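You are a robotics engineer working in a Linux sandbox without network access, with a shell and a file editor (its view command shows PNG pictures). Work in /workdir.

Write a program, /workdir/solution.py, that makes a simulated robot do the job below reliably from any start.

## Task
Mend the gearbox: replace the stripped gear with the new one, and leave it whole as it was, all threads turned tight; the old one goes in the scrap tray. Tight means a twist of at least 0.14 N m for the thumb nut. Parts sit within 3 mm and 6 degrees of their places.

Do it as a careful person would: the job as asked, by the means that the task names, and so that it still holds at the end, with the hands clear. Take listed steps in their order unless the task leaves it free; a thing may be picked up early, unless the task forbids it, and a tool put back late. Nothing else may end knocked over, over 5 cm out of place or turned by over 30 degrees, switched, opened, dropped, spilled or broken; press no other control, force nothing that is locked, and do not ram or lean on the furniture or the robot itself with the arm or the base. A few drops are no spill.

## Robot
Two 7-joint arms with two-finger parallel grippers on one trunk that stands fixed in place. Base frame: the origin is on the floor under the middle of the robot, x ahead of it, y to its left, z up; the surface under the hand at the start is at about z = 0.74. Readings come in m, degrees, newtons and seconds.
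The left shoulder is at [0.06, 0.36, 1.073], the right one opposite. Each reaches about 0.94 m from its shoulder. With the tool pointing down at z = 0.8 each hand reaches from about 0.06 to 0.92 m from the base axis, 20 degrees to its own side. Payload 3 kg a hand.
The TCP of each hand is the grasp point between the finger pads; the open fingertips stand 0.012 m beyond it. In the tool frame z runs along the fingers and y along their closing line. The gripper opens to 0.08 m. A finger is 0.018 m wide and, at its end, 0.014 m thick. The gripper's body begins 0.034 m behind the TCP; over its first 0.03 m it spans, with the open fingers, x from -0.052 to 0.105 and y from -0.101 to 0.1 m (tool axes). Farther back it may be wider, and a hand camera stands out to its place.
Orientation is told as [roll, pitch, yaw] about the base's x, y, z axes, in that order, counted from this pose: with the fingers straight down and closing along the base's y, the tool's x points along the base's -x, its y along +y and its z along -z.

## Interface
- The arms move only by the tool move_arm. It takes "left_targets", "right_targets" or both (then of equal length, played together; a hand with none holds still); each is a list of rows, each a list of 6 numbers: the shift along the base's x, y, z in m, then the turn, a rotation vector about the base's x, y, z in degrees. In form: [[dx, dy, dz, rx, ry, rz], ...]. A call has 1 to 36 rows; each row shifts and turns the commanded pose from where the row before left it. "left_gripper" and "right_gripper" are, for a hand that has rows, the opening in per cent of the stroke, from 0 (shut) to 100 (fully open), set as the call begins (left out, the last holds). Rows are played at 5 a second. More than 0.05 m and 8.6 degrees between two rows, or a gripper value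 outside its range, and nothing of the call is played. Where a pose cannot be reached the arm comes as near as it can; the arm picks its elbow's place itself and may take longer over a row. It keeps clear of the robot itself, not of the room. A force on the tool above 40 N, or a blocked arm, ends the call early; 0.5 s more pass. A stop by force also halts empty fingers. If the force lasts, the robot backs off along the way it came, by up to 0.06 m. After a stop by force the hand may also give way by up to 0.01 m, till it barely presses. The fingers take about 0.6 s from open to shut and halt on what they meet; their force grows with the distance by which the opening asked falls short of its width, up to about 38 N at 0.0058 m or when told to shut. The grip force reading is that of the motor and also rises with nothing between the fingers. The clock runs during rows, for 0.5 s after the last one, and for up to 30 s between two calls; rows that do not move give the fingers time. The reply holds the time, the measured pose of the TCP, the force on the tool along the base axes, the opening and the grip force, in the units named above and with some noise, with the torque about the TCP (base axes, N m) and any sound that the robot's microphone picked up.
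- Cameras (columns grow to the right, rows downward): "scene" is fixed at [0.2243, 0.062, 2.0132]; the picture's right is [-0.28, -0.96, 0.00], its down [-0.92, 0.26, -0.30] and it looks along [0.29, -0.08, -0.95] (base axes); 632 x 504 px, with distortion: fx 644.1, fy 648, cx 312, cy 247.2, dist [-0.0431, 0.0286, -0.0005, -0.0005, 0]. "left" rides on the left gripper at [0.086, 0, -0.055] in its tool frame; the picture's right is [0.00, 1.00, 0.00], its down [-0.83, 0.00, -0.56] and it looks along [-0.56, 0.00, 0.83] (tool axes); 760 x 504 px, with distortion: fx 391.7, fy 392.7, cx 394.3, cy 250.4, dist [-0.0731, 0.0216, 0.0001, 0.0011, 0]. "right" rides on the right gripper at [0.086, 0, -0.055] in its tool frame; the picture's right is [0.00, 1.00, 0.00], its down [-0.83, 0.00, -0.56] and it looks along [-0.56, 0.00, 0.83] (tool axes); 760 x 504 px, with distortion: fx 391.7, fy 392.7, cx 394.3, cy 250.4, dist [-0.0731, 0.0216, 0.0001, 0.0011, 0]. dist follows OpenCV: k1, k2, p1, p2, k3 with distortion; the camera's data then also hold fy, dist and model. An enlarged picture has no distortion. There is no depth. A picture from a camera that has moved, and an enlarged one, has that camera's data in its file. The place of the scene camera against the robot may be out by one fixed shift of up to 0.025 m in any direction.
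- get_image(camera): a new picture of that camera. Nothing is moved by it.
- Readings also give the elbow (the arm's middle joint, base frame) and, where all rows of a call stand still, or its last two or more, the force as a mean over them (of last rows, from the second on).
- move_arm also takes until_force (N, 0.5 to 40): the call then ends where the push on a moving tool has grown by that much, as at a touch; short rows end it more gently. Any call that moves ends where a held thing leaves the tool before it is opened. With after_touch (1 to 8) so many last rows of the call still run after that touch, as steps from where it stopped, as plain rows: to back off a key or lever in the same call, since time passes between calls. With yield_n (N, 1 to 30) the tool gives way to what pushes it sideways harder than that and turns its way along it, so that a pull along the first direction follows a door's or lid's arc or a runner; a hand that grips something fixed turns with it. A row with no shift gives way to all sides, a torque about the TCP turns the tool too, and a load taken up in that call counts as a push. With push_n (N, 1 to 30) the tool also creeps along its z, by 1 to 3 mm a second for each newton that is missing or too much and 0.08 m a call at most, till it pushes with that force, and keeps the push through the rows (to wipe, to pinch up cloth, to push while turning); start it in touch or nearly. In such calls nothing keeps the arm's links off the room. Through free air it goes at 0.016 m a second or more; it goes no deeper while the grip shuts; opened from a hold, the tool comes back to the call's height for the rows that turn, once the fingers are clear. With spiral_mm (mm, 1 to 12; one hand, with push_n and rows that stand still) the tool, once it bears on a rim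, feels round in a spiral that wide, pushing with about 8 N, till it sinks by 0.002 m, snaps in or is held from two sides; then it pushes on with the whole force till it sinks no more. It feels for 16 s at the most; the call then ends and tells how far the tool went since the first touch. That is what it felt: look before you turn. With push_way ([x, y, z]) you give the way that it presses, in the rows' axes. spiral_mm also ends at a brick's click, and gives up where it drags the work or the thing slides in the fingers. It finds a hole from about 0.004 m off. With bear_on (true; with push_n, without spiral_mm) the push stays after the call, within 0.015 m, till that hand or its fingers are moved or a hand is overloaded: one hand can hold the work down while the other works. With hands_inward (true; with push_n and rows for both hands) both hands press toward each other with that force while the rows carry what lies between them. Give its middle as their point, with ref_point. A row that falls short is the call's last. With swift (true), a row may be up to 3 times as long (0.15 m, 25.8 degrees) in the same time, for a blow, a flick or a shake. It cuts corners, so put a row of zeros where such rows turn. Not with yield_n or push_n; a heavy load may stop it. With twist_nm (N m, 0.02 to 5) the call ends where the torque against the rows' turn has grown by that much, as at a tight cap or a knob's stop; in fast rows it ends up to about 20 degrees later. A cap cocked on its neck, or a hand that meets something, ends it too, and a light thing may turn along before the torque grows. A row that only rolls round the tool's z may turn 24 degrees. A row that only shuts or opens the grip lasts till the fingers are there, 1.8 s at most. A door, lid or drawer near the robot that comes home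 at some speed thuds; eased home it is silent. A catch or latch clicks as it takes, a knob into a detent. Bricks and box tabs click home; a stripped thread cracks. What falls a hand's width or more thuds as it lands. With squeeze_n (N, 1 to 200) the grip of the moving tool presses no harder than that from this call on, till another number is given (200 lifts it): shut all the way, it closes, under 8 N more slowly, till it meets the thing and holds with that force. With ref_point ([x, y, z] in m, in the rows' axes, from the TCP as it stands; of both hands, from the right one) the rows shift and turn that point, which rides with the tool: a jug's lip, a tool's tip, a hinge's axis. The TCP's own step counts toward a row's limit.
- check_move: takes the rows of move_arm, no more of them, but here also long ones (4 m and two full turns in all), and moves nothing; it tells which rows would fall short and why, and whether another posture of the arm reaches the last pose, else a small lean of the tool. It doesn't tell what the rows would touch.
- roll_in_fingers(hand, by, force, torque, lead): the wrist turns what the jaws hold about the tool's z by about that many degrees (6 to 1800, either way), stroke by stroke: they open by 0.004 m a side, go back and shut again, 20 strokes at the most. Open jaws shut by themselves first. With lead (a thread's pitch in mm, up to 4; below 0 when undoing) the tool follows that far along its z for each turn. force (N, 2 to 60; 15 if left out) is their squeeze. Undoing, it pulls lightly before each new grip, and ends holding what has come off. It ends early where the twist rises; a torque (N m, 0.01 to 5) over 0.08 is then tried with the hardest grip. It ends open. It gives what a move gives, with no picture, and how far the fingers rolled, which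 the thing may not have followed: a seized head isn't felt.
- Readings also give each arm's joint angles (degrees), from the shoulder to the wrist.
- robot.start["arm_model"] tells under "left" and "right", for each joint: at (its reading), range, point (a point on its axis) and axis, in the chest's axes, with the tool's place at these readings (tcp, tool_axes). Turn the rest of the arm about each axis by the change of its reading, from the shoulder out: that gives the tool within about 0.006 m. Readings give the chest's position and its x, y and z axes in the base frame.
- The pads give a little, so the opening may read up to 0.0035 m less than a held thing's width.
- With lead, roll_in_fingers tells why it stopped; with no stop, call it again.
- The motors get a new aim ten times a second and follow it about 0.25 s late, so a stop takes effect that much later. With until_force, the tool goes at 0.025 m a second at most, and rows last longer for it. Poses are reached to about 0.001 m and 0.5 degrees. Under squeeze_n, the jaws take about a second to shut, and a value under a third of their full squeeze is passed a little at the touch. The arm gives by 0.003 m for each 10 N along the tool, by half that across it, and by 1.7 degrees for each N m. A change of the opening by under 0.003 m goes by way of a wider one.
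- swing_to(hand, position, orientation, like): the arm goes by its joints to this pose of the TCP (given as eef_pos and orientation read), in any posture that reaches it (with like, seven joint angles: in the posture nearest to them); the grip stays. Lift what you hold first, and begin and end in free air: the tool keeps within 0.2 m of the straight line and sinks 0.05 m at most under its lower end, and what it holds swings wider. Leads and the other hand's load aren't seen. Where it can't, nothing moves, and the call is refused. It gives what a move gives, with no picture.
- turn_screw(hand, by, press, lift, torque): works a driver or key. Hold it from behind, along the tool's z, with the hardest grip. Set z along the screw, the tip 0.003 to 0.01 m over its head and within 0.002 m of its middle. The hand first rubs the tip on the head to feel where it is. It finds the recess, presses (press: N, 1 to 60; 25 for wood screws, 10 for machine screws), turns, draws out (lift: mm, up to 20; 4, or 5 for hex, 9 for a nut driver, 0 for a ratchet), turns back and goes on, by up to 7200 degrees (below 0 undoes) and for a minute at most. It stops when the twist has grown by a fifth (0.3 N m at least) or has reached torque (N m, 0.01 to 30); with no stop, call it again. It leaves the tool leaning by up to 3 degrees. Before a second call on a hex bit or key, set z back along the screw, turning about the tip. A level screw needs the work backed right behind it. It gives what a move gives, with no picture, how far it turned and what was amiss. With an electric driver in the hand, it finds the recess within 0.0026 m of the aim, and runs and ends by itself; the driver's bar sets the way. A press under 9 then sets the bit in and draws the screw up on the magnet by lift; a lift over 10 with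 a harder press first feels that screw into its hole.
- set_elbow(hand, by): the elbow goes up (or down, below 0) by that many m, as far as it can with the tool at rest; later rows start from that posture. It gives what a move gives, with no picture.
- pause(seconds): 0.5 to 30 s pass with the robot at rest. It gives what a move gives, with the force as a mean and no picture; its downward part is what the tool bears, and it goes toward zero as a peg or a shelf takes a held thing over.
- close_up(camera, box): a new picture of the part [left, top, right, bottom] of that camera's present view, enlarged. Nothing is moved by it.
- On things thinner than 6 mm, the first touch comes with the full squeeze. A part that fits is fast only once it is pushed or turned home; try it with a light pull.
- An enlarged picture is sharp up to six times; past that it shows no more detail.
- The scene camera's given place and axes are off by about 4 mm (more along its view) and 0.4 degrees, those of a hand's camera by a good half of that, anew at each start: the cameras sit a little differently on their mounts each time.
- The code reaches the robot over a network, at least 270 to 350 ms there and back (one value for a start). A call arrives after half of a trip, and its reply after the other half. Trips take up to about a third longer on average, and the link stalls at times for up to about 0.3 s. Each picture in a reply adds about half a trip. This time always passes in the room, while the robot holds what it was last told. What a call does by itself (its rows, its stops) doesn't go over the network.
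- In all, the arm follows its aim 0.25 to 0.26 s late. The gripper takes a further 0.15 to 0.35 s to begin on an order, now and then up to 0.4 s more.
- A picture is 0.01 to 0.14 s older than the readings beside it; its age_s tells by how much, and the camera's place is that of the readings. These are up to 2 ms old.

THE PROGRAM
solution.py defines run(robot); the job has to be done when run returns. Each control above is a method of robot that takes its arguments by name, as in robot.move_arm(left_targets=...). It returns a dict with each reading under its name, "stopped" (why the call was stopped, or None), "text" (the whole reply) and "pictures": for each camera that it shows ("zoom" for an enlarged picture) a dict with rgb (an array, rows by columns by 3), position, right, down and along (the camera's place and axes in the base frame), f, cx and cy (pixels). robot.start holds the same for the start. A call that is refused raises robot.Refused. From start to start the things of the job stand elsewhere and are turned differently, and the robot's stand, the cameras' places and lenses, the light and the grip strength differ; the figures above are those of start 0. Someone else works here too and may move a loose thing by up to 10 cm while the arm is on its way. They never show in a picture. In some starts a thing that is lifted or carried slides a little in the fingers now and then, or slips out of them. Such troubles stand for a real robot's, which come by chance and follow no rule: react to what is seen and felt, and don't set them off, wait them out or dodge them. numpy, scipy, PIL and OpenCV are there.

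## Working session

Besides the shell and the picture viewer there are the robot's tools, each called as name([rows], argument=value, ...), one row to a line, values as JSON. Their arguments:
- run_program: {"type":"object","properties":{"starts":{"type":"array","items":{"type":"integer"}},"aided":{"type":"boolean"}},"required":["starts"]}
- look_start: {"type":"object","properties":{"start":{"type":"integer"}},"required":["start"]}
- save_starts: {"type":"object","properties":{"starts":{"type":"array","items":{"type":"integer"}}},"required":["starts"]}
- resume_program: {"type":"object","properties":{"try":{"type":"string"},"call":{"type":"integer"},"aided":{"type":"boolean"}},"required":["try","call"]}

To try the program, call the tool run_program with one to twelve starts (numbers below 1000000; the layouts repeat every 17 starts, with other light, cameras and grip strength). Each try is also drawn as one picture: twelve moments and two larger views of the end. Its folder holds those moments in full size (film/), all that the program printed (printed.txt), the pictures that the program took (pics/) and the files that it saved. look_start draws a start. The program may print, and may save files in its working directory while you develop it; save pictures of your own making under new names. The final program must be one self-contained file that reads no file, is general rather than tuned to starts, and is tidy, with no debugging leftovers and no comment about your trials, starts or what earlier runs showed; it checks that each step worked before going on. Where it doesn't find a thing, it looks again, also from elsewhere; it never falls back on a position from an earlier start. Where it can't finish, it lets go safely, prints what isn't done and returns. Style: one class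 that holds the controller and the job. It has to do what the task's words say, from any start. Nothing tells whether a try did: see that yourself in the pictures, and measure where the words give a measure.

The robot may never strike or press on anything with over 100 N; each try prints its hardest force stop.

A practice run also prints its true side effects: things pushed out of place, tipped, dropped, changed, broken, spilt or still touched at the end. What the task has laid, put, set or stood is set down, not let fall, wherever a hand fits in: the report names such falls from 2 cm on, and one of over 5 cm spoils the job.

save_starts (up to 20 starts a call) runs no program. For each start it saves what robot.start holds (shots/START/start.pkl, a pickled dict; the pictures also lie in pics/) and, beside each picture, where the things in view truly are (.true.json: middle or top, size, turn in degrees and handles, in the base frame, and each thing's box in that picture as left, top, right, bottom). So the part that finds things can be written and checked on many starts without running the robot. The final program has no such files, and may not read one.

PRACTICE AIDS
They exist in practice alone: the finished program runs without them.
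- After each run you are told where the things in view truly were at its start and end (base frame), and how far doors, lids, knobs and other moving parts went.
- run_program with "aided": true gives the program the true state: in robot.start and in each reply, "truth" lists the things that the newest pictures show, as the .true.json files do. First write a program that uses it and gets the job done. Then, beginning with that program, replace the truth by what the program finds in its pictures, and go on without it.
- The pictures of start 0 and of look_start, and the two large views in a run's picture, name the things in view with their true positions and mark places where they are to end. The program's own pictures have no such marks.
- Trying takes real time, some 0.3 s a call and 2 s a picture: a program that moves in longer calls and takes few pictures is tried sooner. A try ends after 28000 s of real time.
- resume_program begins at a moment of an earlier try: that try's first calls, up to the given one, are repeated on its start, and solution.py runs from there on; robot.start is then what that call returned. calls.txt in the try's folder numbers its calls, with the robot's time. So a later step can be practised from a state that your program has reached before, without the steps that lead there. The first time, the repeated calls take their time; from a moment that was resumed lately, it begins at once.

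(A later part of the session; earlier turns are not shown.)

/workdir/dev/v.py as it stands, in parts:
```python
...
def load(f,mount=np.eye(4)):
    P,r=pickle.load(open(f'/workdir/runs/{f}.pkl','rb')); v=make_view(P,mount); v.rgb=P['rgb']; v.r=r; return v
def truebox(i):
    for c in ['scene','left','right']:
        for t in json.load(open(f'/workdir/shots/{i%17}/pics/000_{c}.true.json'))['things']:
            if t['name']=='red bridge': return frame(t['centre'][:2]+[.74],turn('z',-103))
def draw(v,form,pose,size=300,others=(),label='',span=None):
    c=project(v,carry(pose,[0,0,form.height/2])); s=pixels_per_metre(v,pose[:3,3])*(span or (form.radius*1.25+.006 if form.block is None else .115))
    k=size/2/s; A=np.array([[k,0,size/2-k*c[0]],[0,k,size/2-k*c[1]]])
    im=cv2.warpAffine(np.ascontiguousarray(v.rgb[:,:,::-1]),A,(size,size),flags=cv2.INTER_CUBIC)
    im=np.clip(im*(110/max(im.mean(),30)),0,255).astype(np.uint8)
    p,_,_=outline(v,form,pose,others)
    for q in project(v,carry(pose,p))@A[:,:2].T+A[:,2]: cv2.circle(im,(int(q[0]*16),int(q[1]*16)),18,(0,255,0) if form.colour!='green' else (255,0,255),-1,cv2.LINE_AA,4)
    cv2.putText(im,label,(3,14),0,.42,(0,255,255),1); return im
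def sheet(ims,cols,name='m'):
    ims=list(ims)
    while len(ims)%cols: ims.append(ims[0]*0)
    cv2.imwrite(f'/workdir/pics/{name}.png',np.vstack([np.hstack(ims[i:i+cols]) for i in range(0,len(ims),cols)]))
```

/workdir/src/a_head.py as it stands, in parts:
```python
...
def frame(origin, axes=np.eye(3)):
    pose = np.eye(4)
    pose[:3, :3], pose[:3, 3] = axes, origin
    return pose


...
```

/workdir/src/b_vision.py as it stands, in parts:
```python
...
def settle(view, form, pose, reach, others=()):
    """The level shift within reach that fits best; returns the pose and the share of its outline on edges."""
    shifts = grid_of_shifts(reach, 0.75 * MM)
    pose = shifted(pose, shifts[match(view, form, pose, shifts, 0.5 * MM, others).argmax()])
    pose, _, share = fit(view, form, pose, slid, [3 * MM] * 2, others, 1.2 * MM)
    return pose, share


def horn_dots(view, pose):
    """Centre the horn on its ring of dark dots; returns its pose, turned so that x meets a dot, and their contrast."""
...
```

```bash
cd /workdir; ls; ls runs | head -50; cat src/a_head.py; cat src/b_vision.py
```

```text
dev
pics
runs
shots
solution.py
src
start0
002_start0
003_start0
004_start0
005_start0
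006_start0
007_start0
008_start0
009_start0
010_start0
011_start0
012_start0
012_start14
012_start3
012_start4
012_start5
012_start9
"""Replace the stripped gear of the gearbox and build the gearbox up again.

The gearbox frame has u along the bridge (toward the horn), v across it (away
from the robot) and z up from the table top.  A part's frame has its origin in
the middle of its underside.  Poses are 4 x 4 matrices; lengths are in metres.
"""
from types import SimpleNamespace as Record

import cv2
import numpy as np
from scipy.optimize import least_squares
from scipy.spatial.transform import Rotation

MM = 0.001
UP = np.array([0.0, 0.0, 1.0])
TOOL_DOWN = np.diag([-1.0, 1.0, -1.0])
TABLE_ABOUT = 0.74
POST = 92 * MM
SHAFT = 33.3 * MM


def shape(colour, drums=(), bores=(), block=None):
    """A part's form from sizes in mm: drums are (radius, foot, top, edge kind), bores are (u, radius, z)."""
    drums = [(r * MM, z0 * MM, z1 * MM, kind) for r, z0, z1, kind in drums]
    block = None if block is None else np.array(block) * MM
    return Record(colour=colour, drums=drums, bores=np.array(bores).reshape(-1, 3) * MM, block=block,
                  radius=drums[0][0] if drums else block[1], height=drums[-1][2] if drums else block[2])


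DISC, PINION = (23.1, 0, 8, 'toothed'), (7.9, 8, 18, 'faint')
SHAPES = {
    'horn': shape('yellow', [(17, 0, 13, 'sharp')]),
    'nut': shape('yellow', [(10.6, 0, 12, 'sharp')], [(0, 2.7, 12)]),
    'bridge': shape('red', block=(104, 15, 12),
                    bores=[(-92, 2.8, 12), (-33.3, 2.8, 12), (0, 2.8, 12), (33.3, 9.5, 12), (92, 2.8, 12)]),
    'output gear': shape('black', [DISC, (8.5, 8, 26, 'sharp'), (5, 26, 36, 'sharp')]),
    'blue gear': shape('blue', [DISC, PINION, (5.5, 18, 21, 'faint')], [(0, 2.8, 21)]),
    'sleeve': shape('grey', [(6, 0, 12.5, 'sharp')], [(0, 2.8, 12.5)]),
    'stripped gear': shape('brown', [DISC, PINION], [(0, 2.8, 18)]),
    'new gear': shape('white', [DISC, PINION], [(0, 2.8, 18)]),
}
HORN_DOTS, HORN_DOT_RING = 12, 12.7 * MM


# ---------------------------------------------------------------- geometry

def turn(axis, degrees):
    return Rotation.from_euler(axis, degrees, degrees=True).as_matrix()


def frame(origin, axes=np.eye(3)):
    pose = np.eye(4)
    pose[:3, :3], pose[:3, 3] = axes, origin
    return pose


def carry(pose, points):
    return np.asarray(points) @ pose[:3, :3].T + pose[:3, 3]


def shifted(pose, by):
    return frame(pose[:3, 3] + by, pose[:3, :3])


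def heading(pose):
    """Turn of a frame about the vertical, in degrees, read from its y axis."""
    return np.degrees(np.arctan2(-pose[0, 1], pose[1, 1]))


def wrap(angle, period=360.0):
    return (angle + period / 2) % period - period / 2


def ring(radius, z, angles):
    return np.stack([radius * np.cos(angles), radius * np.sin(angles), np.full(len(angles), z)], -1)


# ---------------------------------------------------------------- pictures

def make_view(picture, mount=np.eye(4)):
    """A picture in logarithmic colours, with its camera's pose corrected by the mount's error."""
    axes = Rotation.from_matrix(np.array([picture['right'], picture['down'], picture['along']]).T).as_matrix()
    given = frame(picture['position'], axes)
    image = np.log(picture['rgb'].astype(np.float32) + 10)
    dist = picture.get('dist')
    lens = np.array([[picture['f'], 0, picture['cx']], [0, picture.get('fy', picture['f']), picture['cy']], [0, 0, 1]])
    return Record(given=given, pose=given @ mount, lens=lens, dist=np.zeros(5) if dist is None else np.array(dist),
                  image=image, blurred={}, blind=np.zeros(image.shape[:2], bool))


def project(view, points, pose=None):
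    pose = view.pose if pose is None else pose
    local = (np.asarray(points) - pose[:3, 3]) @ pose[:3, :3]
    depth = np.maximum(local[..., 2], 1e-3)
    x, y = np.clip(local[..., 0] / depth, -2, 2), np.clip(local[..., 1] / depth, -2, 2)
    k1, k2, p1, p2, k3 = view.dist
    rr = x * x + y * y
    gain = 1 + rr * (k1 + rr * (k2 + rr * k3))
    x, y = x * gain + 2 * p1 * x * y + p2 * (rr + 2 * x * x), y * gain + p1 * (rr + 2 * y * y) + 2 * p2 * x * y
    return np.stack([view.lens[0, 0] * x + view.lens[0, 2], view.lens[1, 1] * y + view.lens[1, 2]], -1)


def cast(view, pixels, z):
    """Where the rays of these pixels meet the level z."""
    flat = cv2.undistortPoints(np.asarray(pixels, float).reshape(-1, 1, 2), view.lens, view.dist).reshape(-1, 2)
    rays = np.c_[flat, np.ones(len(flat))] @ view.pose[:3, :3].T
    eye = view.pose[:3, 3]
    return eye + rays * ((z - eye[2]) / np.minimum(rays[:, 2], -1e-3))[:, None]


def pixels_per_metre(view, point):
    return view.lens[0, 0] / max((point - view.pose[:3, 3]) @ view.pose[:3, 2], 0.03)


def smoothed(view, sigma):
    sigma = round(2 ** (round(2 * np.log2(max(sigma, 0.7))) / 2), 2)
    if sigma not in view.blurred:
        view.blurred[sigma] = cv2.GaussianBlur(view.image, (0, 0), sigma)
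    return view.blurred[sigma], sigma


def sample(image, pixels):
    count = pixels.size // 2
    rows = np.zeros((-(-count // 1024) * 1024, 2), np.float32)
    rows[:count] = pixels.reshape(-1, 2)
    values = cv2.remap(image, rows.reshape(-1, 1024, 2), None, cv2.INTER_LINEAR, borderMode=cv2.BORDER_REPLICATE)
    return values.reshape(len(rows), -1)[:count].reshape(pixels.shape[:-1] + image.shape[2:])


def in_sight(view, pixels):
    height, width = view.blind.shape
    x, y = np.rint(pixels[..., 0]).astype(int), np.rint(pixels[..., 1]).astype(int)
    inside = (x > 2) & (x < width - 3) & (y > 2) & (y < height - 3)
    return inside & ~view.blind[np.clip(y, 0, height - 1), np.clip(x, 0, width - 1)]


def table_colour(view):
    """The picture's usual near-grey colour, which is that of the table."""
    colours = view.image[::6, ::6][~view.blind[::6, ::6]]
    grey = np.ptp(colours, axis=1) < 0.3
    return np.median(colours[grey] if grey.mean() > 0.1 else colours, axis=0)


def likeness(colour, step):
    """From 0 to 1: how well a step in log colours away from the table's fits a colour's name."""
    red, blue, light = step[..., 0] - step[..., 1], step[..., 2] - step[..., 1], step.mean(-1)
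    tint = np.hypot(red, blue)
    margins = {'yellow': (-blue - 0.45, red - 0.02, 0.7 - red), 'red': (red - 0.6,),
               'blue': (blue - red - 0.45, blue - 0.1), 'green': (-red - 0.2, -blue - 0.15),
               'brown': (red - 0.15, -blue - 0.15), 'black': (-light - 0.25, 0.4 - tint),
               'white': (light, 0.35 - tint), 'grey': (0.35 - tint,)}[colour]
    return np.clip(np.min(margins, axis=0) / 0.2 + 0.5, 0, 1)


# ---------------------------------------------------------------- outlines of parts

def hidden(form, points, eye):
    """Which points the form hides from the eye, all in the form's frame."""
    ray = eye - points
    covered = np.zeros(len(points), bool)
    spans = [(z0, z1, r) for r, z0, z1, _ in form.drums] or [(0, form.height, None)]
    for z0, z1, radius in spans:
        rise = np.maximum(ray[:, 2], 1e-6)
        lo, hi = np.maximum((z0 - points[:, 2]) / rise, 0.004), (z1 - points[:, 2]) / rise
        for share in np.linspace(0, 1, 9):
            at = points + ray * (lo + share * (hi - lo))[:, None]
            if radius is None:
                inside = np.all(np.abs(at[:, :2]) < form.block[:2] - 0.2 * MM, axis=1)
            else:
                inside = np.hypot(at[:, 0], at[:, 1]) < radius - 0.2 * MM
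            covered |= inside & (hi > lo)
    return covered


def outline(view, form, pose, others=()):
    """The form's edges that the camera sees: points and tangents in the form's frame, and which are toothed."""
    eye = carry(np.linalg.inv(pose), view.pose[:3, 3])
    points, tangents, toothed = [], [], []

    def add(at, along, kind='sharp'):
        points.append(at)
        tangents.append(np.broadcast_to(along, at.shape))
        toothed.append(np.full(len(at), kind == 'toothed'))

    def circle(radius, z, kind='sharp', u=0.0):
        angles = np.linspace(0, 2 * np.pi, int(np.clip(radius / MM * 4, 20, 48)), endpoint=False)
        add(ring(radius, z, angles) + [u, 0, 0], ring(1, 0, angles + np.pi / 2), kind)

    for radius, z0, z1, kind in form.drums:
        if kind == 'faint':
            continue
        circle(radius, z1, kind)
        if z0 == 0:
            circle(radius, z0, kind)
        spread = np.arccos(min(radius / max(np.hypot(eye[0], eye[1]), 1e-6), 1.0))
        if kind == 'sharp' and spread > 0.5:
            for z in np.linspace(z0, z1, 6)[1:-1]:
                add(ring(radius, z, np.arctan2(eye[1], eye[0]) + np.array([-spread, spread])), UP)
    for u, radius, z in form.bores:
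        circle(radius, z, u=u)
    if form.block is not None:
        length, width, height = form.block
        for side in (-1, 1):
            for z in (0, height):
                add(np.linspace([-length, side * width, z], [length, side * width, z], 34)[1:-1], [1.0, 0, 0])
                add(np.linspace([side * length, -width, z], [side * length, width, z], 14)[1:-1], [0, 1.0, 0])
    points, tangents, toothed = np.vstack(points), np.vstack(tangents), np.concatenate(toothed)
    keep = ~hidden(form, points, eye)
    for other, at in others:
        inverse = np.linalg.inv(at)
        keep &= ~hidden(other, carry(inverse @ pose, points), carry(inverse, view.pose[:3, 3]))
    return points[keep], tangents[keep], toothed[keep]


def across(view, points, tangents):
    """Pixels of edge points, and the unit normals of the edges in the picture."""
    pixels = project(view, points)
    along = project(view, points + tangents * 0.2 * MM) - pixels
    along /= np.maximum(np.linalg.norm(along, axis=-1, keepdims=True), 1e-9)
    return pixels, np.stack([along[:, 1], -along[:, 0]], -1)


def edge_steps(view, pixels, normals, toothed, scale, blur):
    """The colour step across the edge at each pixel (..., edge point, 2)."""
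    steps = np.zeros(pixels.shape[:-1], np.float32)
    for group, width in ((~toothed, blur), (toothed, max(blur, 1.1 * MM))):
        if group.any():
            image, sigma = smoothed(view, width * scale)
            at, off = pixels[..., group, :], normals[group] * sigma
            steps[..., group] = np.linalg.norm(sample(image, at + off) - sample(image, at - off), axis=-1)
    return steps


def match(view, form, pose, shifts, blur, others=()):
    """For each shift of the pose: how well the picture shows the form's edges there, from 0 to 1."""
    points, tangents, toothed = outline(view, form, pose, others)
    if len(points) < 12:
        return np.zeros(len(shifts))
    points = carry(pose, points)
    _, normals = across(view, points, tangents @ pose[:3, :3].T)
    pixels = project(view, points + shifts[:, None])
    steps = edge_steps(view, pixels, normals, toothed, pixels_per_metre(view, pose[:3, 3]), blur)
    seen = in_sight(view, pixels)
    return (seen * steps ** 2 / (steps ** 2 + 0.15 ** 2)).sum(1) / np.maximum(seen.sum(1), 0.6 * len(points))


def fit(view, form, pose, moved, spread, others=(), start=2.0 * MM):
    """Fit the outline to the picture's edges.

    moved(pose, x) is the pose changed by the free values x, which are expected to lie within spread of zero.
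    Returns the fitted pose, x, and the share of the outline that lies on edges.
    """
    spread = np.asarray(spread, float)
    x, share = np.zeros(len(spread)), 0.0
    scale = pixels_per_metre(view, pose[:3, 3])
    for reach in np.geomspace(start, 0.7 * MM, 5):
        now = moved(pose, x)
        points, tangents, toothed = outline(view, form, now, others)
        pixels, normals = across(view, carry(now, points), tangents @ now[:3, :3].T)
        seen = in_sight(view, pixels)
        if seen.sum() < 12:
            return pose, x, 0.0
        points, toothed, pixels, normals = points[seen], toothed[seen], pixels[seen], normals[seen]
        span = np.where(toothed, max(reach, 1.6 * MM), max(reach, 1.5 / scale)) * scale
        grid = np.linspace(-1, 1, 21)
        steps = edge_steps(view, pixels + grid[:, None, None] * (normals * span[:, None]), normals, toothed, scale, 0.25 * MM)
        peaks = (steps[1:-1] >= steps[:-2]) & (steps[1:-1] > steps[2:])
        merit = peaks * np.minimum(steps[1:-1], 0.4) * (1 - 0.6 * grid[1:-1, None] ** 2)
        best, index = merit.argmax(0) + 1, np.arange(len(points))
        before, top, after = steps[best - 1, index], steps[best, index], steps[best + 1, index]
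        offset = (grid[best] + 0.05 * np.clip((after - before) / (2 * top - before - after + 1e-9), -1, 1)) * span
        weight = (merit.max(0) > 0) * top ** 2 / (top ** 2 + 0.1 ** 2)
        slope = np.stack([((project(view, carry(moved(pose, x + 0.01 * d), points)) - pixels) * normals).sum(1) * 100
                          for d in np.diag(spread)], -1)
        noise = 0.4 * span
        change = np.zeros(len(x))
        for _ in range(4):
            miss = (offset - slope @ change) / noise
            trust = weight / (1 + miss ** 2) ** 2 / noise ** 2 / 4
            change = np.linalg.solve(slope.T @ (slope * trust[:, None]) + np.eye(len(x)),
                                     slope.T @ (trust * offset) - x / spread)
        x = x + change * spread
        share = float(np.mean(weight * (np.abs(offset - slope @ change) < 0.55 * span)))
    return moved(pose, x), x, share


def slid(pose, x):
    return shifted(pose, [x[0], x[1], 0])


def slid_and_turned(pose, x):
    return frame(pose[:3, 3] + [x[0], x[1], 0], turn('z', x[2]) @ pose[:3, :3])


def grid_of_shifts(reach, step):
    line = np.arange(-round(reach / step), round(reach / step) + 1) * step
    return np.stack(np.meshgrid(line, line, [0.0]), -1).reshape(-1, 3)


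def settle(view, form, pose, reach, others=()):
    """The level shift within reach that fits best; returns the pose and the share of its outline on edges."""
    shifts = grid_of_shifts(reach, 0.75 * MM)
    pose = shifted(pose, shifts[match(view, form, pose, shifts, 0.5 * MM, others).argmax()])
    pose, _, share = fit(view, form, pose, slid, [3 * MM] * 2, others, 1.2 * MM)
    return pose, share


def horn_dots(view, pose):
    """Centre the horn on its ring of dark dots; returns its pose, turned so that x meets a dot, and their contrast."""
    angles = np.linspace(0, 2 * np.pi, 10 * HORN_DOTS, endpoint=False)
    top = SHAPES['horn'].height
    light = smoothed(view, 0.4 * MM * pixels_per_metre(view, pose[:3, 3]))[0][..., 1].copy()
    wave = np.exp(1j * HORN_DOTS * angles)
    for reach, step in ((2.0 * MM, 0.4 * MM), (0.4 * MM, 0.08 * MM)):
        shifts = grid_of_shifts(reach, step)
        beat = -sample(light, project(view, carry(pose, ring(HORN_DOT_RING, top, angles)) + shifts[:, None])) @ wave
        best = np.abs(beat).argmax()
        pose = shifted(pose, shifts[best])
    phase = np.degrees(np.angle(beat[best])) / HORN_DOTS
    return pose @ frame([0, 0, 0], turn('z', phase)), 2 * np.abs(beat[best]) / len(angles)


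def find_gearbox(view, table):
    """The gearbox frame, from two nuts and a horn in a row on a red bar; None if the picture has no such row."""
    step = smoothed(view, 0.7)[0] - table_colour(view)
    _, _, stats, centres = cv2.connectedComponentsWithStats(((likeness('yellow', step) > 0.5) & ~view.blind).astype(np.uint8))
    spots = cast(view, centres[1:], table + 0.085) if len(centres) > 1 else np.zeros((0, 3))
    sizes = np.array([2 * np.sqrt(area / np.pi) / pixels_per_metre(view, spot) for spot, area in zip(spots, stats[1:, 4])])
    spots = spots[(sizes > 0.012) & (sizes < 0.06)]
    red, best, best_merit = likeness('red', step).astype(np.float32), None, 0.35
    for first in spots:
        for last in spots:
            length = np.linalg.norm(last - first)
            if abs(length - 2 * POST) > 0.02:
                continue
            along = (last - first) / length
            box = frame([*(first + last)[:2] / 2, table], turn('z', np.degrees(np.arctan2(along[1], along[0]))))
            miss = np.linalg.norm(spots - carry(box, [SHAFT, 0, 0.085]), axis=1).min()
            bar = carry(box, np.linspace([-0.075, 0, 0.076], [0.005, 0, 0.076], 20))
            merit = sample(red, project(view, bar)).mean() - miss / 0.03 - abs(length - 2 * POST) / 0.06
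            if merit > best_merit:
                best, best_merit = box, merit
    return best
```

```bash
cd /workdir; cat dev/v.py; echo ------; cat dev/lib.py; echo -----; cat dev/e.py; echo ----; cat dev/mont.py; ls dev; cat shots/0/pics/*scene*.true.json | head -c 5000
```

```text
import sys,pickle,glob,json,time
exec(''.join(open(f).read() for f in sorted(glob.glob('/workdir/src/[ab]_*.py'))))
np.set_printoptions(precision=2,suppress=True,linewidth=170)
def load(f,mount=np.eye(4)):
    P,r=pickle.load(open(f'/workdir/runs/{f}.pkl','rb')); v=make_view(P,mount); v.rgb=P['rgb']; v.r=r; return v
def truebox(i):
    for c in ['scene','left','right']:
        for t in json.load(open(f'/workdir/shots/{i%17}/pics/000_{c}.true.json'))['things']:
            if t['name']=='red bridge': return frame(t['centre'][:2]+[.74],turn('z',-103))
def draw(v,form,pose,size=300,others=(),label='',span=None):
    c=project(v,carry(pose,[0,0,form.height/2])); s=pixels_per_metre(v,pose[:3,3])*(span or (form.radius*1.25+.006 if form.block is None else .115))
    k=size/2/s; A=np.array([[k,0,size/2-k*c[0]],[0,k,size/2-k*c[1]]])
    im=cv2.warpAffine(np.ascontiguousarray(v.rgb[:,:,::-1]),A,(size,size),flags=cv2.INTER_CUBIC)
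    im=np.clip(im*(110/max(im.mean(),30)),0,255).astype(np.uint8)
    p,_,_=outline(v,form,pose,others)
    for q in project(v,carry(pose,p))@A[:,:2].T+A[:,2]: cv2.circle(im,(int(q[0]*16),int(q[1]*16)),18,(0,255,0) if form.colour!='green' else (255,0,255),-1,cv2.LINE_AA,4)
    cv2.putText(im,label,(3,14),0,.42,(0,255,255),1); return im
def sheet(ims,cols,name='m'):
    ims=list(ims)
    while len(ims)%cols: ims.append(ims[0]*0)
    cv2.imwrite(f'/workdir/pics/{name}.png',np.vstack([np.hstack(ims[i:i+cols]) for i in range(0,len(ims),cols)]))
------
import numpy as np, cv2, pickle
from scipy.spatial.transform import Rotation as Rot
np.set_printoptions(precision=4,suppress=True,linewidth=160)
def Rz(a): return Rot.from_euler('z',a,degrees=True)
LOG=open('log.txt','w')
def print(*a): LOG.write(' '.join(str(x) for x in a)+'\n'); LOG.flush()
class B:
    cut=45
    watch=('gear','nut','horn','sleeve','bridge')
    def __init__(s,robot):
        s.robot=robot; s.r=robot.start; s.truth={}
        s.c=np.array([0.675,-0.001,0]); s.g=Rz(-103)
        s.note(robot.start)
    def G(s,u,v,z): return s.c+s.g.apply([u,v,z])
    def loc(s,p): return s.g.inv().apply(np.array(p)-s.c)
    def note(s,r):
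        if 'left_eef_pos' in r: s.r=r
        return r
    def pose(s,h):
        r=s.r; return np.array(r[h+'_eef_pos']), Rot.from_euler('xyz',r[h+'_orientation'],degrees=True)
    def show(s,h,tag,r,full=False):
        txt=[l for l in r['text'].split('\n') if not l.startswith(('left_','right_','chest','time_s','left joints','right joints','truth','stops so','stopped'))]
        print(f"{tag} {r.get('time_s')} {h[0]} {np.round(s.loc(r[h+'_eef_pos'])*1000,1)} y{r[h+'_orientation'][2]} F{np.round(s.g.inv().apply(r[h+'_contact_force'])).astype(int)} T{r[h+'_torque'][2]} w{r[h+'_grip_width']*1000:.1f} {str(r['stopped'] or '').replace('the force on the tool','F').replace('stopped in ','')[:s.cut]}",*txt)
    def mv(s,h,rows,tag='mv',grip=None,**k):
        if grip is not None: k[h+'_gripper']=grip
        r=s.note(s.robot.move_arm(**{h+'_targets':[[float(x) for x in w] for w in rows]},**k)); s.show(h,tag,r); return r
    def go(s,h,p,rot=None,step=0.04,tag='go',**k):
        p0,r0=s.pose(h); d=np.array(p)-p0
        rv=(rot*r0.inv()).as_rotvec(degrees=True) if rot is not None else np.zeros(3)
        n=int(min(36,max(1,np.ceil(np.linalg.norm(d)/step),np.ceil(np.linalg.norm(rv)/8))))
        return s.mv(h,[list(d/n)+list(rv/n)]*n,tag=tag,**k)
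    def fine(s,h,p,rot,n=2):
        for i in range(n): s.go(h,p,rot,tag='fine')
    def grip(s,h,g,n=5,**k): return s.mv(h,[[0]*6]*n,tag='grip',grip=g,**k)
    def pic(s,cam,n,box=None):
        r=s.robot.get_image(camera=cam) if box is None else s.robot.close_up(camera=cam,box=box)
        for c,p in r['pictures'].items():
            cv2.imwrite(f'{n}.png',p['rgb'][:,:,::-1]); pickle.dump((p,{k:v for k,v in s.r.items() if k!='pictures'}),open(f'{n}.pkl','wb'))
        if 'truth' in r:
            T=r['truth']; T=T['things'] if isinstance(T,dict) else T
            s.T=T
            print('  truth',n,'; '.join(f"{t['name']} {np.round(s.loc(t['centre'])*1000,1)} y{t['yaw']} t{t['tilt']}" for t in T if 'centre' in t and any(w in t['name'] for w in s.watch) and 'silver' not in t['name'] and 'leaf' not in t['name']))
        return p
    def call(s,name,h,**k):
        r=s.note(getattr(s.robot,name)(**k)); s.show(h,name,r); return r

    def roll(s,h,deg,dz=0,step=24,**k):
        n=int(np.ceil(abs(deg)/step)); return s.mv(h,[[0,0,dz/n,0,0,deg/n]]*n,tag='roll',**k)
    def lay(s,h,u,v,z,R,g):
        p,_=s.pose(h); q=s.G(u,v,p[2])
        s.go(h,q,R); s.go(h,s.G(u,v,z+.025),R)
        s.mv(h,[[0,0,-.002,0,0,0]]*20,until_force=2.5,tag='touch')
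        s.grip(h,g,n=2); s.mv(h,[[0,0,.03,0,0,0]]*2)

    def where(s,name,near):
        c=[t for t in s.T if t['name']==name and 'centre' in t]
        t=min(c,key=lambda t:np.linalg.norm(s.loc(t['centre'])[:2]-near)); return s.loc(t['centre']),t['yaw']
    def pick(s,h,name,near,z,R,g,sq=25):
        s.watch=(name,)
        s.go(h,s.G(*near,.88),R,grip=g); s.pic(h,name.replace(' ','')+'0'); p,y=s.where(name,near)
        if 'bridge' in name: R=Rz(y)
        s.go(h,s.G(p[0],p[1],z+.025),R); s.go(h,s.G(p[0],p[1],z),R,until_force=4); s.fine(h,s.G(p[0],p[1],z),R,1)
        s.grip(h,0,n=1,squeeze_n=sq); s.go(h,s.G(p[0],p[1],.88),R)
    def put(s,h,u,ztop,zend,R,g,name,rel=True):
        s.go(h,s.G(u,0,.88),R); s.pic(h,name+'2'); p=s.G(u,0,ztop); s.go(h,p+[0,0,.005],R); s.fine(h,p,R,2)
        n=int((ztop-zend+.005)/.003)+1
        r=s.mv(h,[[0,0,-.003,0,0,0]]*n,until_force=6,tag='down'); s.pic(h,name+'3')
        if r[h+'_eef_pos'][2]>zend+.002:
            r=s.mv(h,[[0]*6]*3,push_n=8,spiral_mm=4,tag='spiral'); s.pic(h,name+'4')
        if rel:
            s.grip(h,g,n=1); p,_=s.pose(h); s.go(h,[p[0],p[1],.88],R); s.pic(h,name+'5')
-----
def run(robot):
    b=B(robot); b.watch=('bridge',)
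    T=robot.start['truth']; T=T['things'] if isinstance(T,dict) else T
    t=[t for t in T if t['name']=='red bridge'][0]; b.c=np.array(t['centre'][:2]+[0])
    F=Rz(-13); ry=lambda a:Rot.from_euler('y',a,degrees=True)
    order=[('left',-1),('right',1)]
    for h,s in order: b.go(h,b.G(s*.22,-.19,1.05),F)
    for h,s in order: b.pic(h,f'{h}_survey')
    b.pic('scene','scene')
    for h,s in order:
        b.go(h,b.G(s*.06,-.06,.90),F*ry(-22)); b.pic(h,f'{h}_c0')
        b.go(h,b.G(s*.08,.0,.95),F*ry(15)); b.pic(h,f'{h}_c1')
        b.go(h,b.G(s*.085,-.005,.91),F); b.pic(h,f'{h}_c2')
        b.go(h,b.G(s*.085,0,.89),Rz(-13+s*90)); b.pic(h,f'{h}_c3')
        b.go(h,b.G(s*.085,-.005,.91),Rz(-13+s*179)); b.pic(h,f'{h}_c4')
        b.go(h,b.G(s*.2,-.1,1.0),Rz(-13+s*90)); b.pic(h,f'{h}_c5')
        b.go(h,b.G(s*.3,-.19,1.0),F)
----
import sys,cv2,numpy as np,glob,os
# usage: mont.py run cols scale names...
run=sys.argv[1]
if run=='last': run=sorted(glob.glob('/workdir/runs/*'))[-1]
cols=int(sys.argv[2]); sc=float(sys.argv[3])
fs=[]
for n in sys.argv[4:]:
    fs+=sorted(glob.glob(os.path.join(run,n if n.endswith(('.png','.jpg')) else n+'.png')))
ims=[]
for f in fs:
    im=cv2.imread(f); k=min(760/im.shape[1],504/im.shape[0])*sc
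    im=cv2.resize(im,None,fx=k,fy=k,interpolation=cv2.INTER_AREA)
    c=np.zeros((int(504*sc)+1,int(760*sc)+1,3),np.uint8); c[:im.shape[0],:im.shape[1]]=im
    cv2.putText(c,os.path.basename(f)[:-4],(4,16),0,0.55,(0,255,255),2); ims.append(c)
while len(ims)%cols: ims.append(ims[0]*0)
cv2.imwrite('/workdir/pics/m.png',np.vstack([np.hstack(ims[i:i+cols]) for i in range(0,len(ims),cols)]))
e.py
lib.py
mont.py
ortho.py
t1.py
t2.py
v.py
{"time_s": 0.0, "things": [{"name": "new gear", "centre": [0.725, -0.149, 0.749], "size": [0.048, 0.048, 0.018], "yaw": 80.0, "tilt": 0, "foot_top_z": [0.74, 0.758], "box": [327, 175, 351, 198]}, {"name": "blue gear", "centre": [0.675, -0.001, 0.792], "size": [0.048, 0.048, 0.021], "yaw": -103.0, "tilt": 0, "foot_top_z": [0.782, 0.803], "box": [264, 223, 285, 231]}, {"name": "output gear", "centre": [0.668, -0.033, 0.81], "size": [0.048, 0.048, 0.036], "yaw": -103.0, "tilt": 0, "foot_top_z": [0.792, 0.828], "box": [281, 222, 303, 229]}, {"name": "red bridge", "centre": [0.675, -0.001, 0.81], "size": [0.208, 0.03, 0.012], "yaw": -103.0, "tilt": 0, "foot_top_z": [0.804, 0.816], "box": [221, 204, 328, 226]}, {"name": "thumb nut", "centre": [0.695, 0.089, 0.822], "size": [0.022, 0.021, 0.012], "yaw": -103.0, "tilt": 0, "foot_top_z": [0.816, 0.828], "box": [221, 208, 233, 221]}, {"name": "thumb nut", "centre": [0.655, -0.091, 0.822], "size": [0.022, 0.021, 0.012], "yaw": -103.0, "tilt": 0, "foot_top_z": [0.816, 0.828], "box": [316, 204, 328, 217]}, {"name": "round horn", "centre": [0.668, -0.033, 0.826], "size": [0.034, 0.034, 0.013], "yaw": -103.0, "tilt": 0, "foot_top_z": [0.819, 0.832], "box": [282, 202, 300, 221]}, {"name": "stripped gear", "centre": [0.682, 0.031, 0.781], "size": [0.048, 0.048, 0.018], "yaw": -103.0, "tilt": 0, "foot_top_z": [0.772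, 0.79], "box": [248, 223, 268, 233]}, {"name": "scrap tray", "top": [0.531, 0.032, 0.744], "size": [0.1, 0.076], "yaw": 157.0}, {"name": "lithium cell", "centre": [0.555, -0.375, 0.778], "size": [0.018, 0.018, 0.065], "yaw": -103.0, "tilt": 0, "foot_top_z": [0.746, 0.811]}, {"name": "lithium cell", "centre": [0.516, -0.366, 0.778], "size": [0.018, 0.018, 0.065], "yaw": -103.0, "tilt": 180, "foot_top_z": [0.746, 0.811], "box": [466, 245, 476, 255]}, {"name": "lithium cell", "centre": [0.477, -0.357, 0.778], "size": [0.018, 0.018, 0.065], "yaw": -103.0, "tilt": 0, "foot_top_z": [0.746, 0.811], "box": [468, 257, 484, 274]}, {"name": "lithium cell", "centre": [0.544, -0.421, 0.778], "size": [0.018, 0.018, 0.065], "yaw": -103.0, "tilt": 180, "foot_top_z": [0.746, 0.811]}, {"name": "silver thumb nut", "centre": [0.66, -0.387, 0.746], "size": [0.022, 0.021, 0.012], "yaw": -103.0, "tilt": 0, "foot_top_z": [0.74, 0.752]}, {"name": "lithium cell", "centre": [0.438, -0.348, 0.778], "size": [0.018, 0.018, 0.065], "yaw": -103.0, "tilt": 0, "foot_top_z": [0.746, 0.811], "box": [470, 278, 487, 293]}, {"name": "lithium cell", "centre": [0.466, -0.404, 0.778], "size": [0.018, 0.018, 0.065], "yaw": -103.0, "tilt": 0, "foot_top_z": [0.746, 0.811], "box": [492, 262, 504, 273]}]}
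```

View /workdir/start0/pics/000_scene.png

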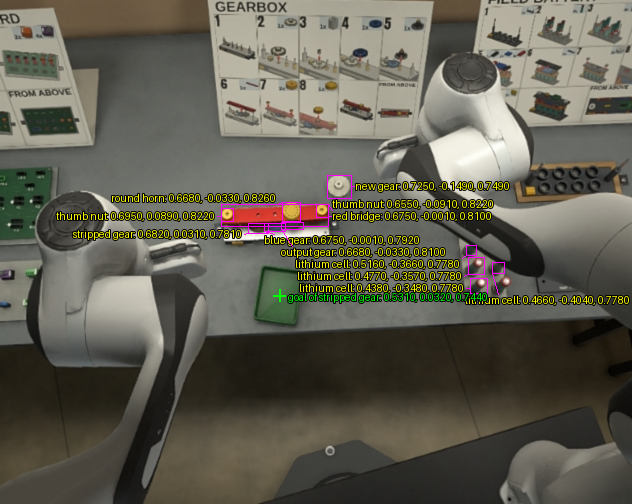

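```bash
cd /workdir; python dev/mont.py runs/012_start4 3 0.7 right_survey left_survey scene right_c0 right_c1 right_c2 right_c3 right_c4 right_c5; ls runs/012_start4 runs/012_start4/pics | head -60
```

```text
runs/012_start4:
calls.txt
film
film.png
left_c0.pkl
left_c0.png
left_c1.pkl
left_c1.png
left_c2.pkl
left_c2.png
left_c3.pkl
left_c3.png
left_c4.pkl
left_c4.png
left_c5.pkl
left_c5.png
left_survey.pkl
left_survey.png
log.txt
pics
printed.txt
right_c0.pkl
right_c0.png
right_c1.pkl
right_c1.png
right_c2.pkl
right_c2.png
right_c3.pkl
right_c3.png
right_c4.pkl
right_c4.png
right_c5.pkl
right_c5.png
right_survey.pkl
right_survey.png
scene.pkl
scene.png
solution.py

runs/012_start4/pics:
000_left.json
000_left.png
000_right.json
000_right.png
000_scene.json
000_scene.png
003_left.json
003_left.png
004_right.json
004_right.png
005_scene.json
005_scene.png
007_left.json
007_left.png
010_left.json
010_left.png
012_left.json
012_left.png
015_left.json
015_left.png
```

View /workdir/pics/m.png

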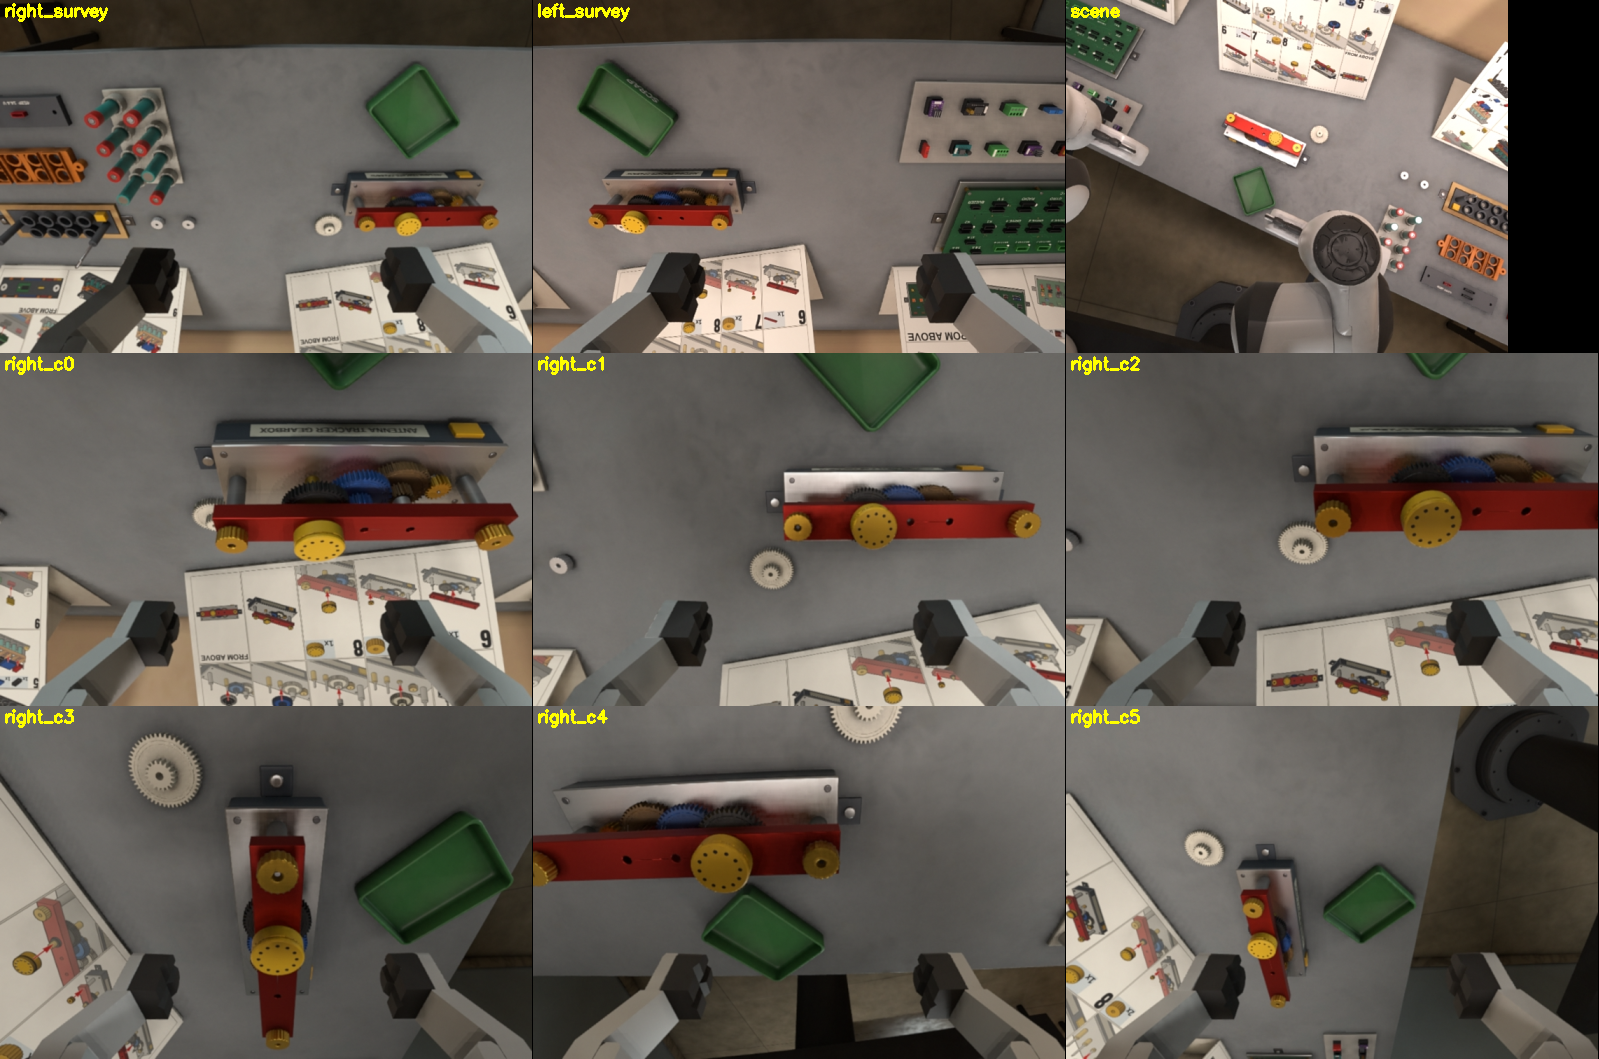

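```bash
cd /workdir; cat > dev/t3.py <<'E'
exec(open('/workdir/dev/v.py').read())
ims=[]
for s in (4,9):
  box=truebox(s)
  for c in ('right_c0','right_c2','right_c3','right_c4','left_c2','left_c3'):
    v=load(f'012_start{s}/{c}')
    p,sh=settle(v,SHAPES['horn'],box@frame([SHAFT,0,.079]),.008)
    p2,k=horn_dots(v,p)
    ims.append(draw(v,SHAPES['horn'],p2,250,label=f'{c} {sh:.2f} {k:.2f} {np.round((p2-p)[:2,3]*1e3,1)}'))
  for c in ('right_c0','right_c2','right_c3','right_c4','left_c2','left_c3'):
    v=load(f'012_start{s}/{c}')
    p,sh=settle(v,SHAPES['nut'],box@frame([POST*(1 if 'right' in c else -1),0,.076]),.008)
    ims.append(draw(v,SHAPES['nut'],p,250,label=f'{c} {sh:.2f}'))
sheet(ims,6)
E
python dev/t3.py
```

```text
(no output)
```

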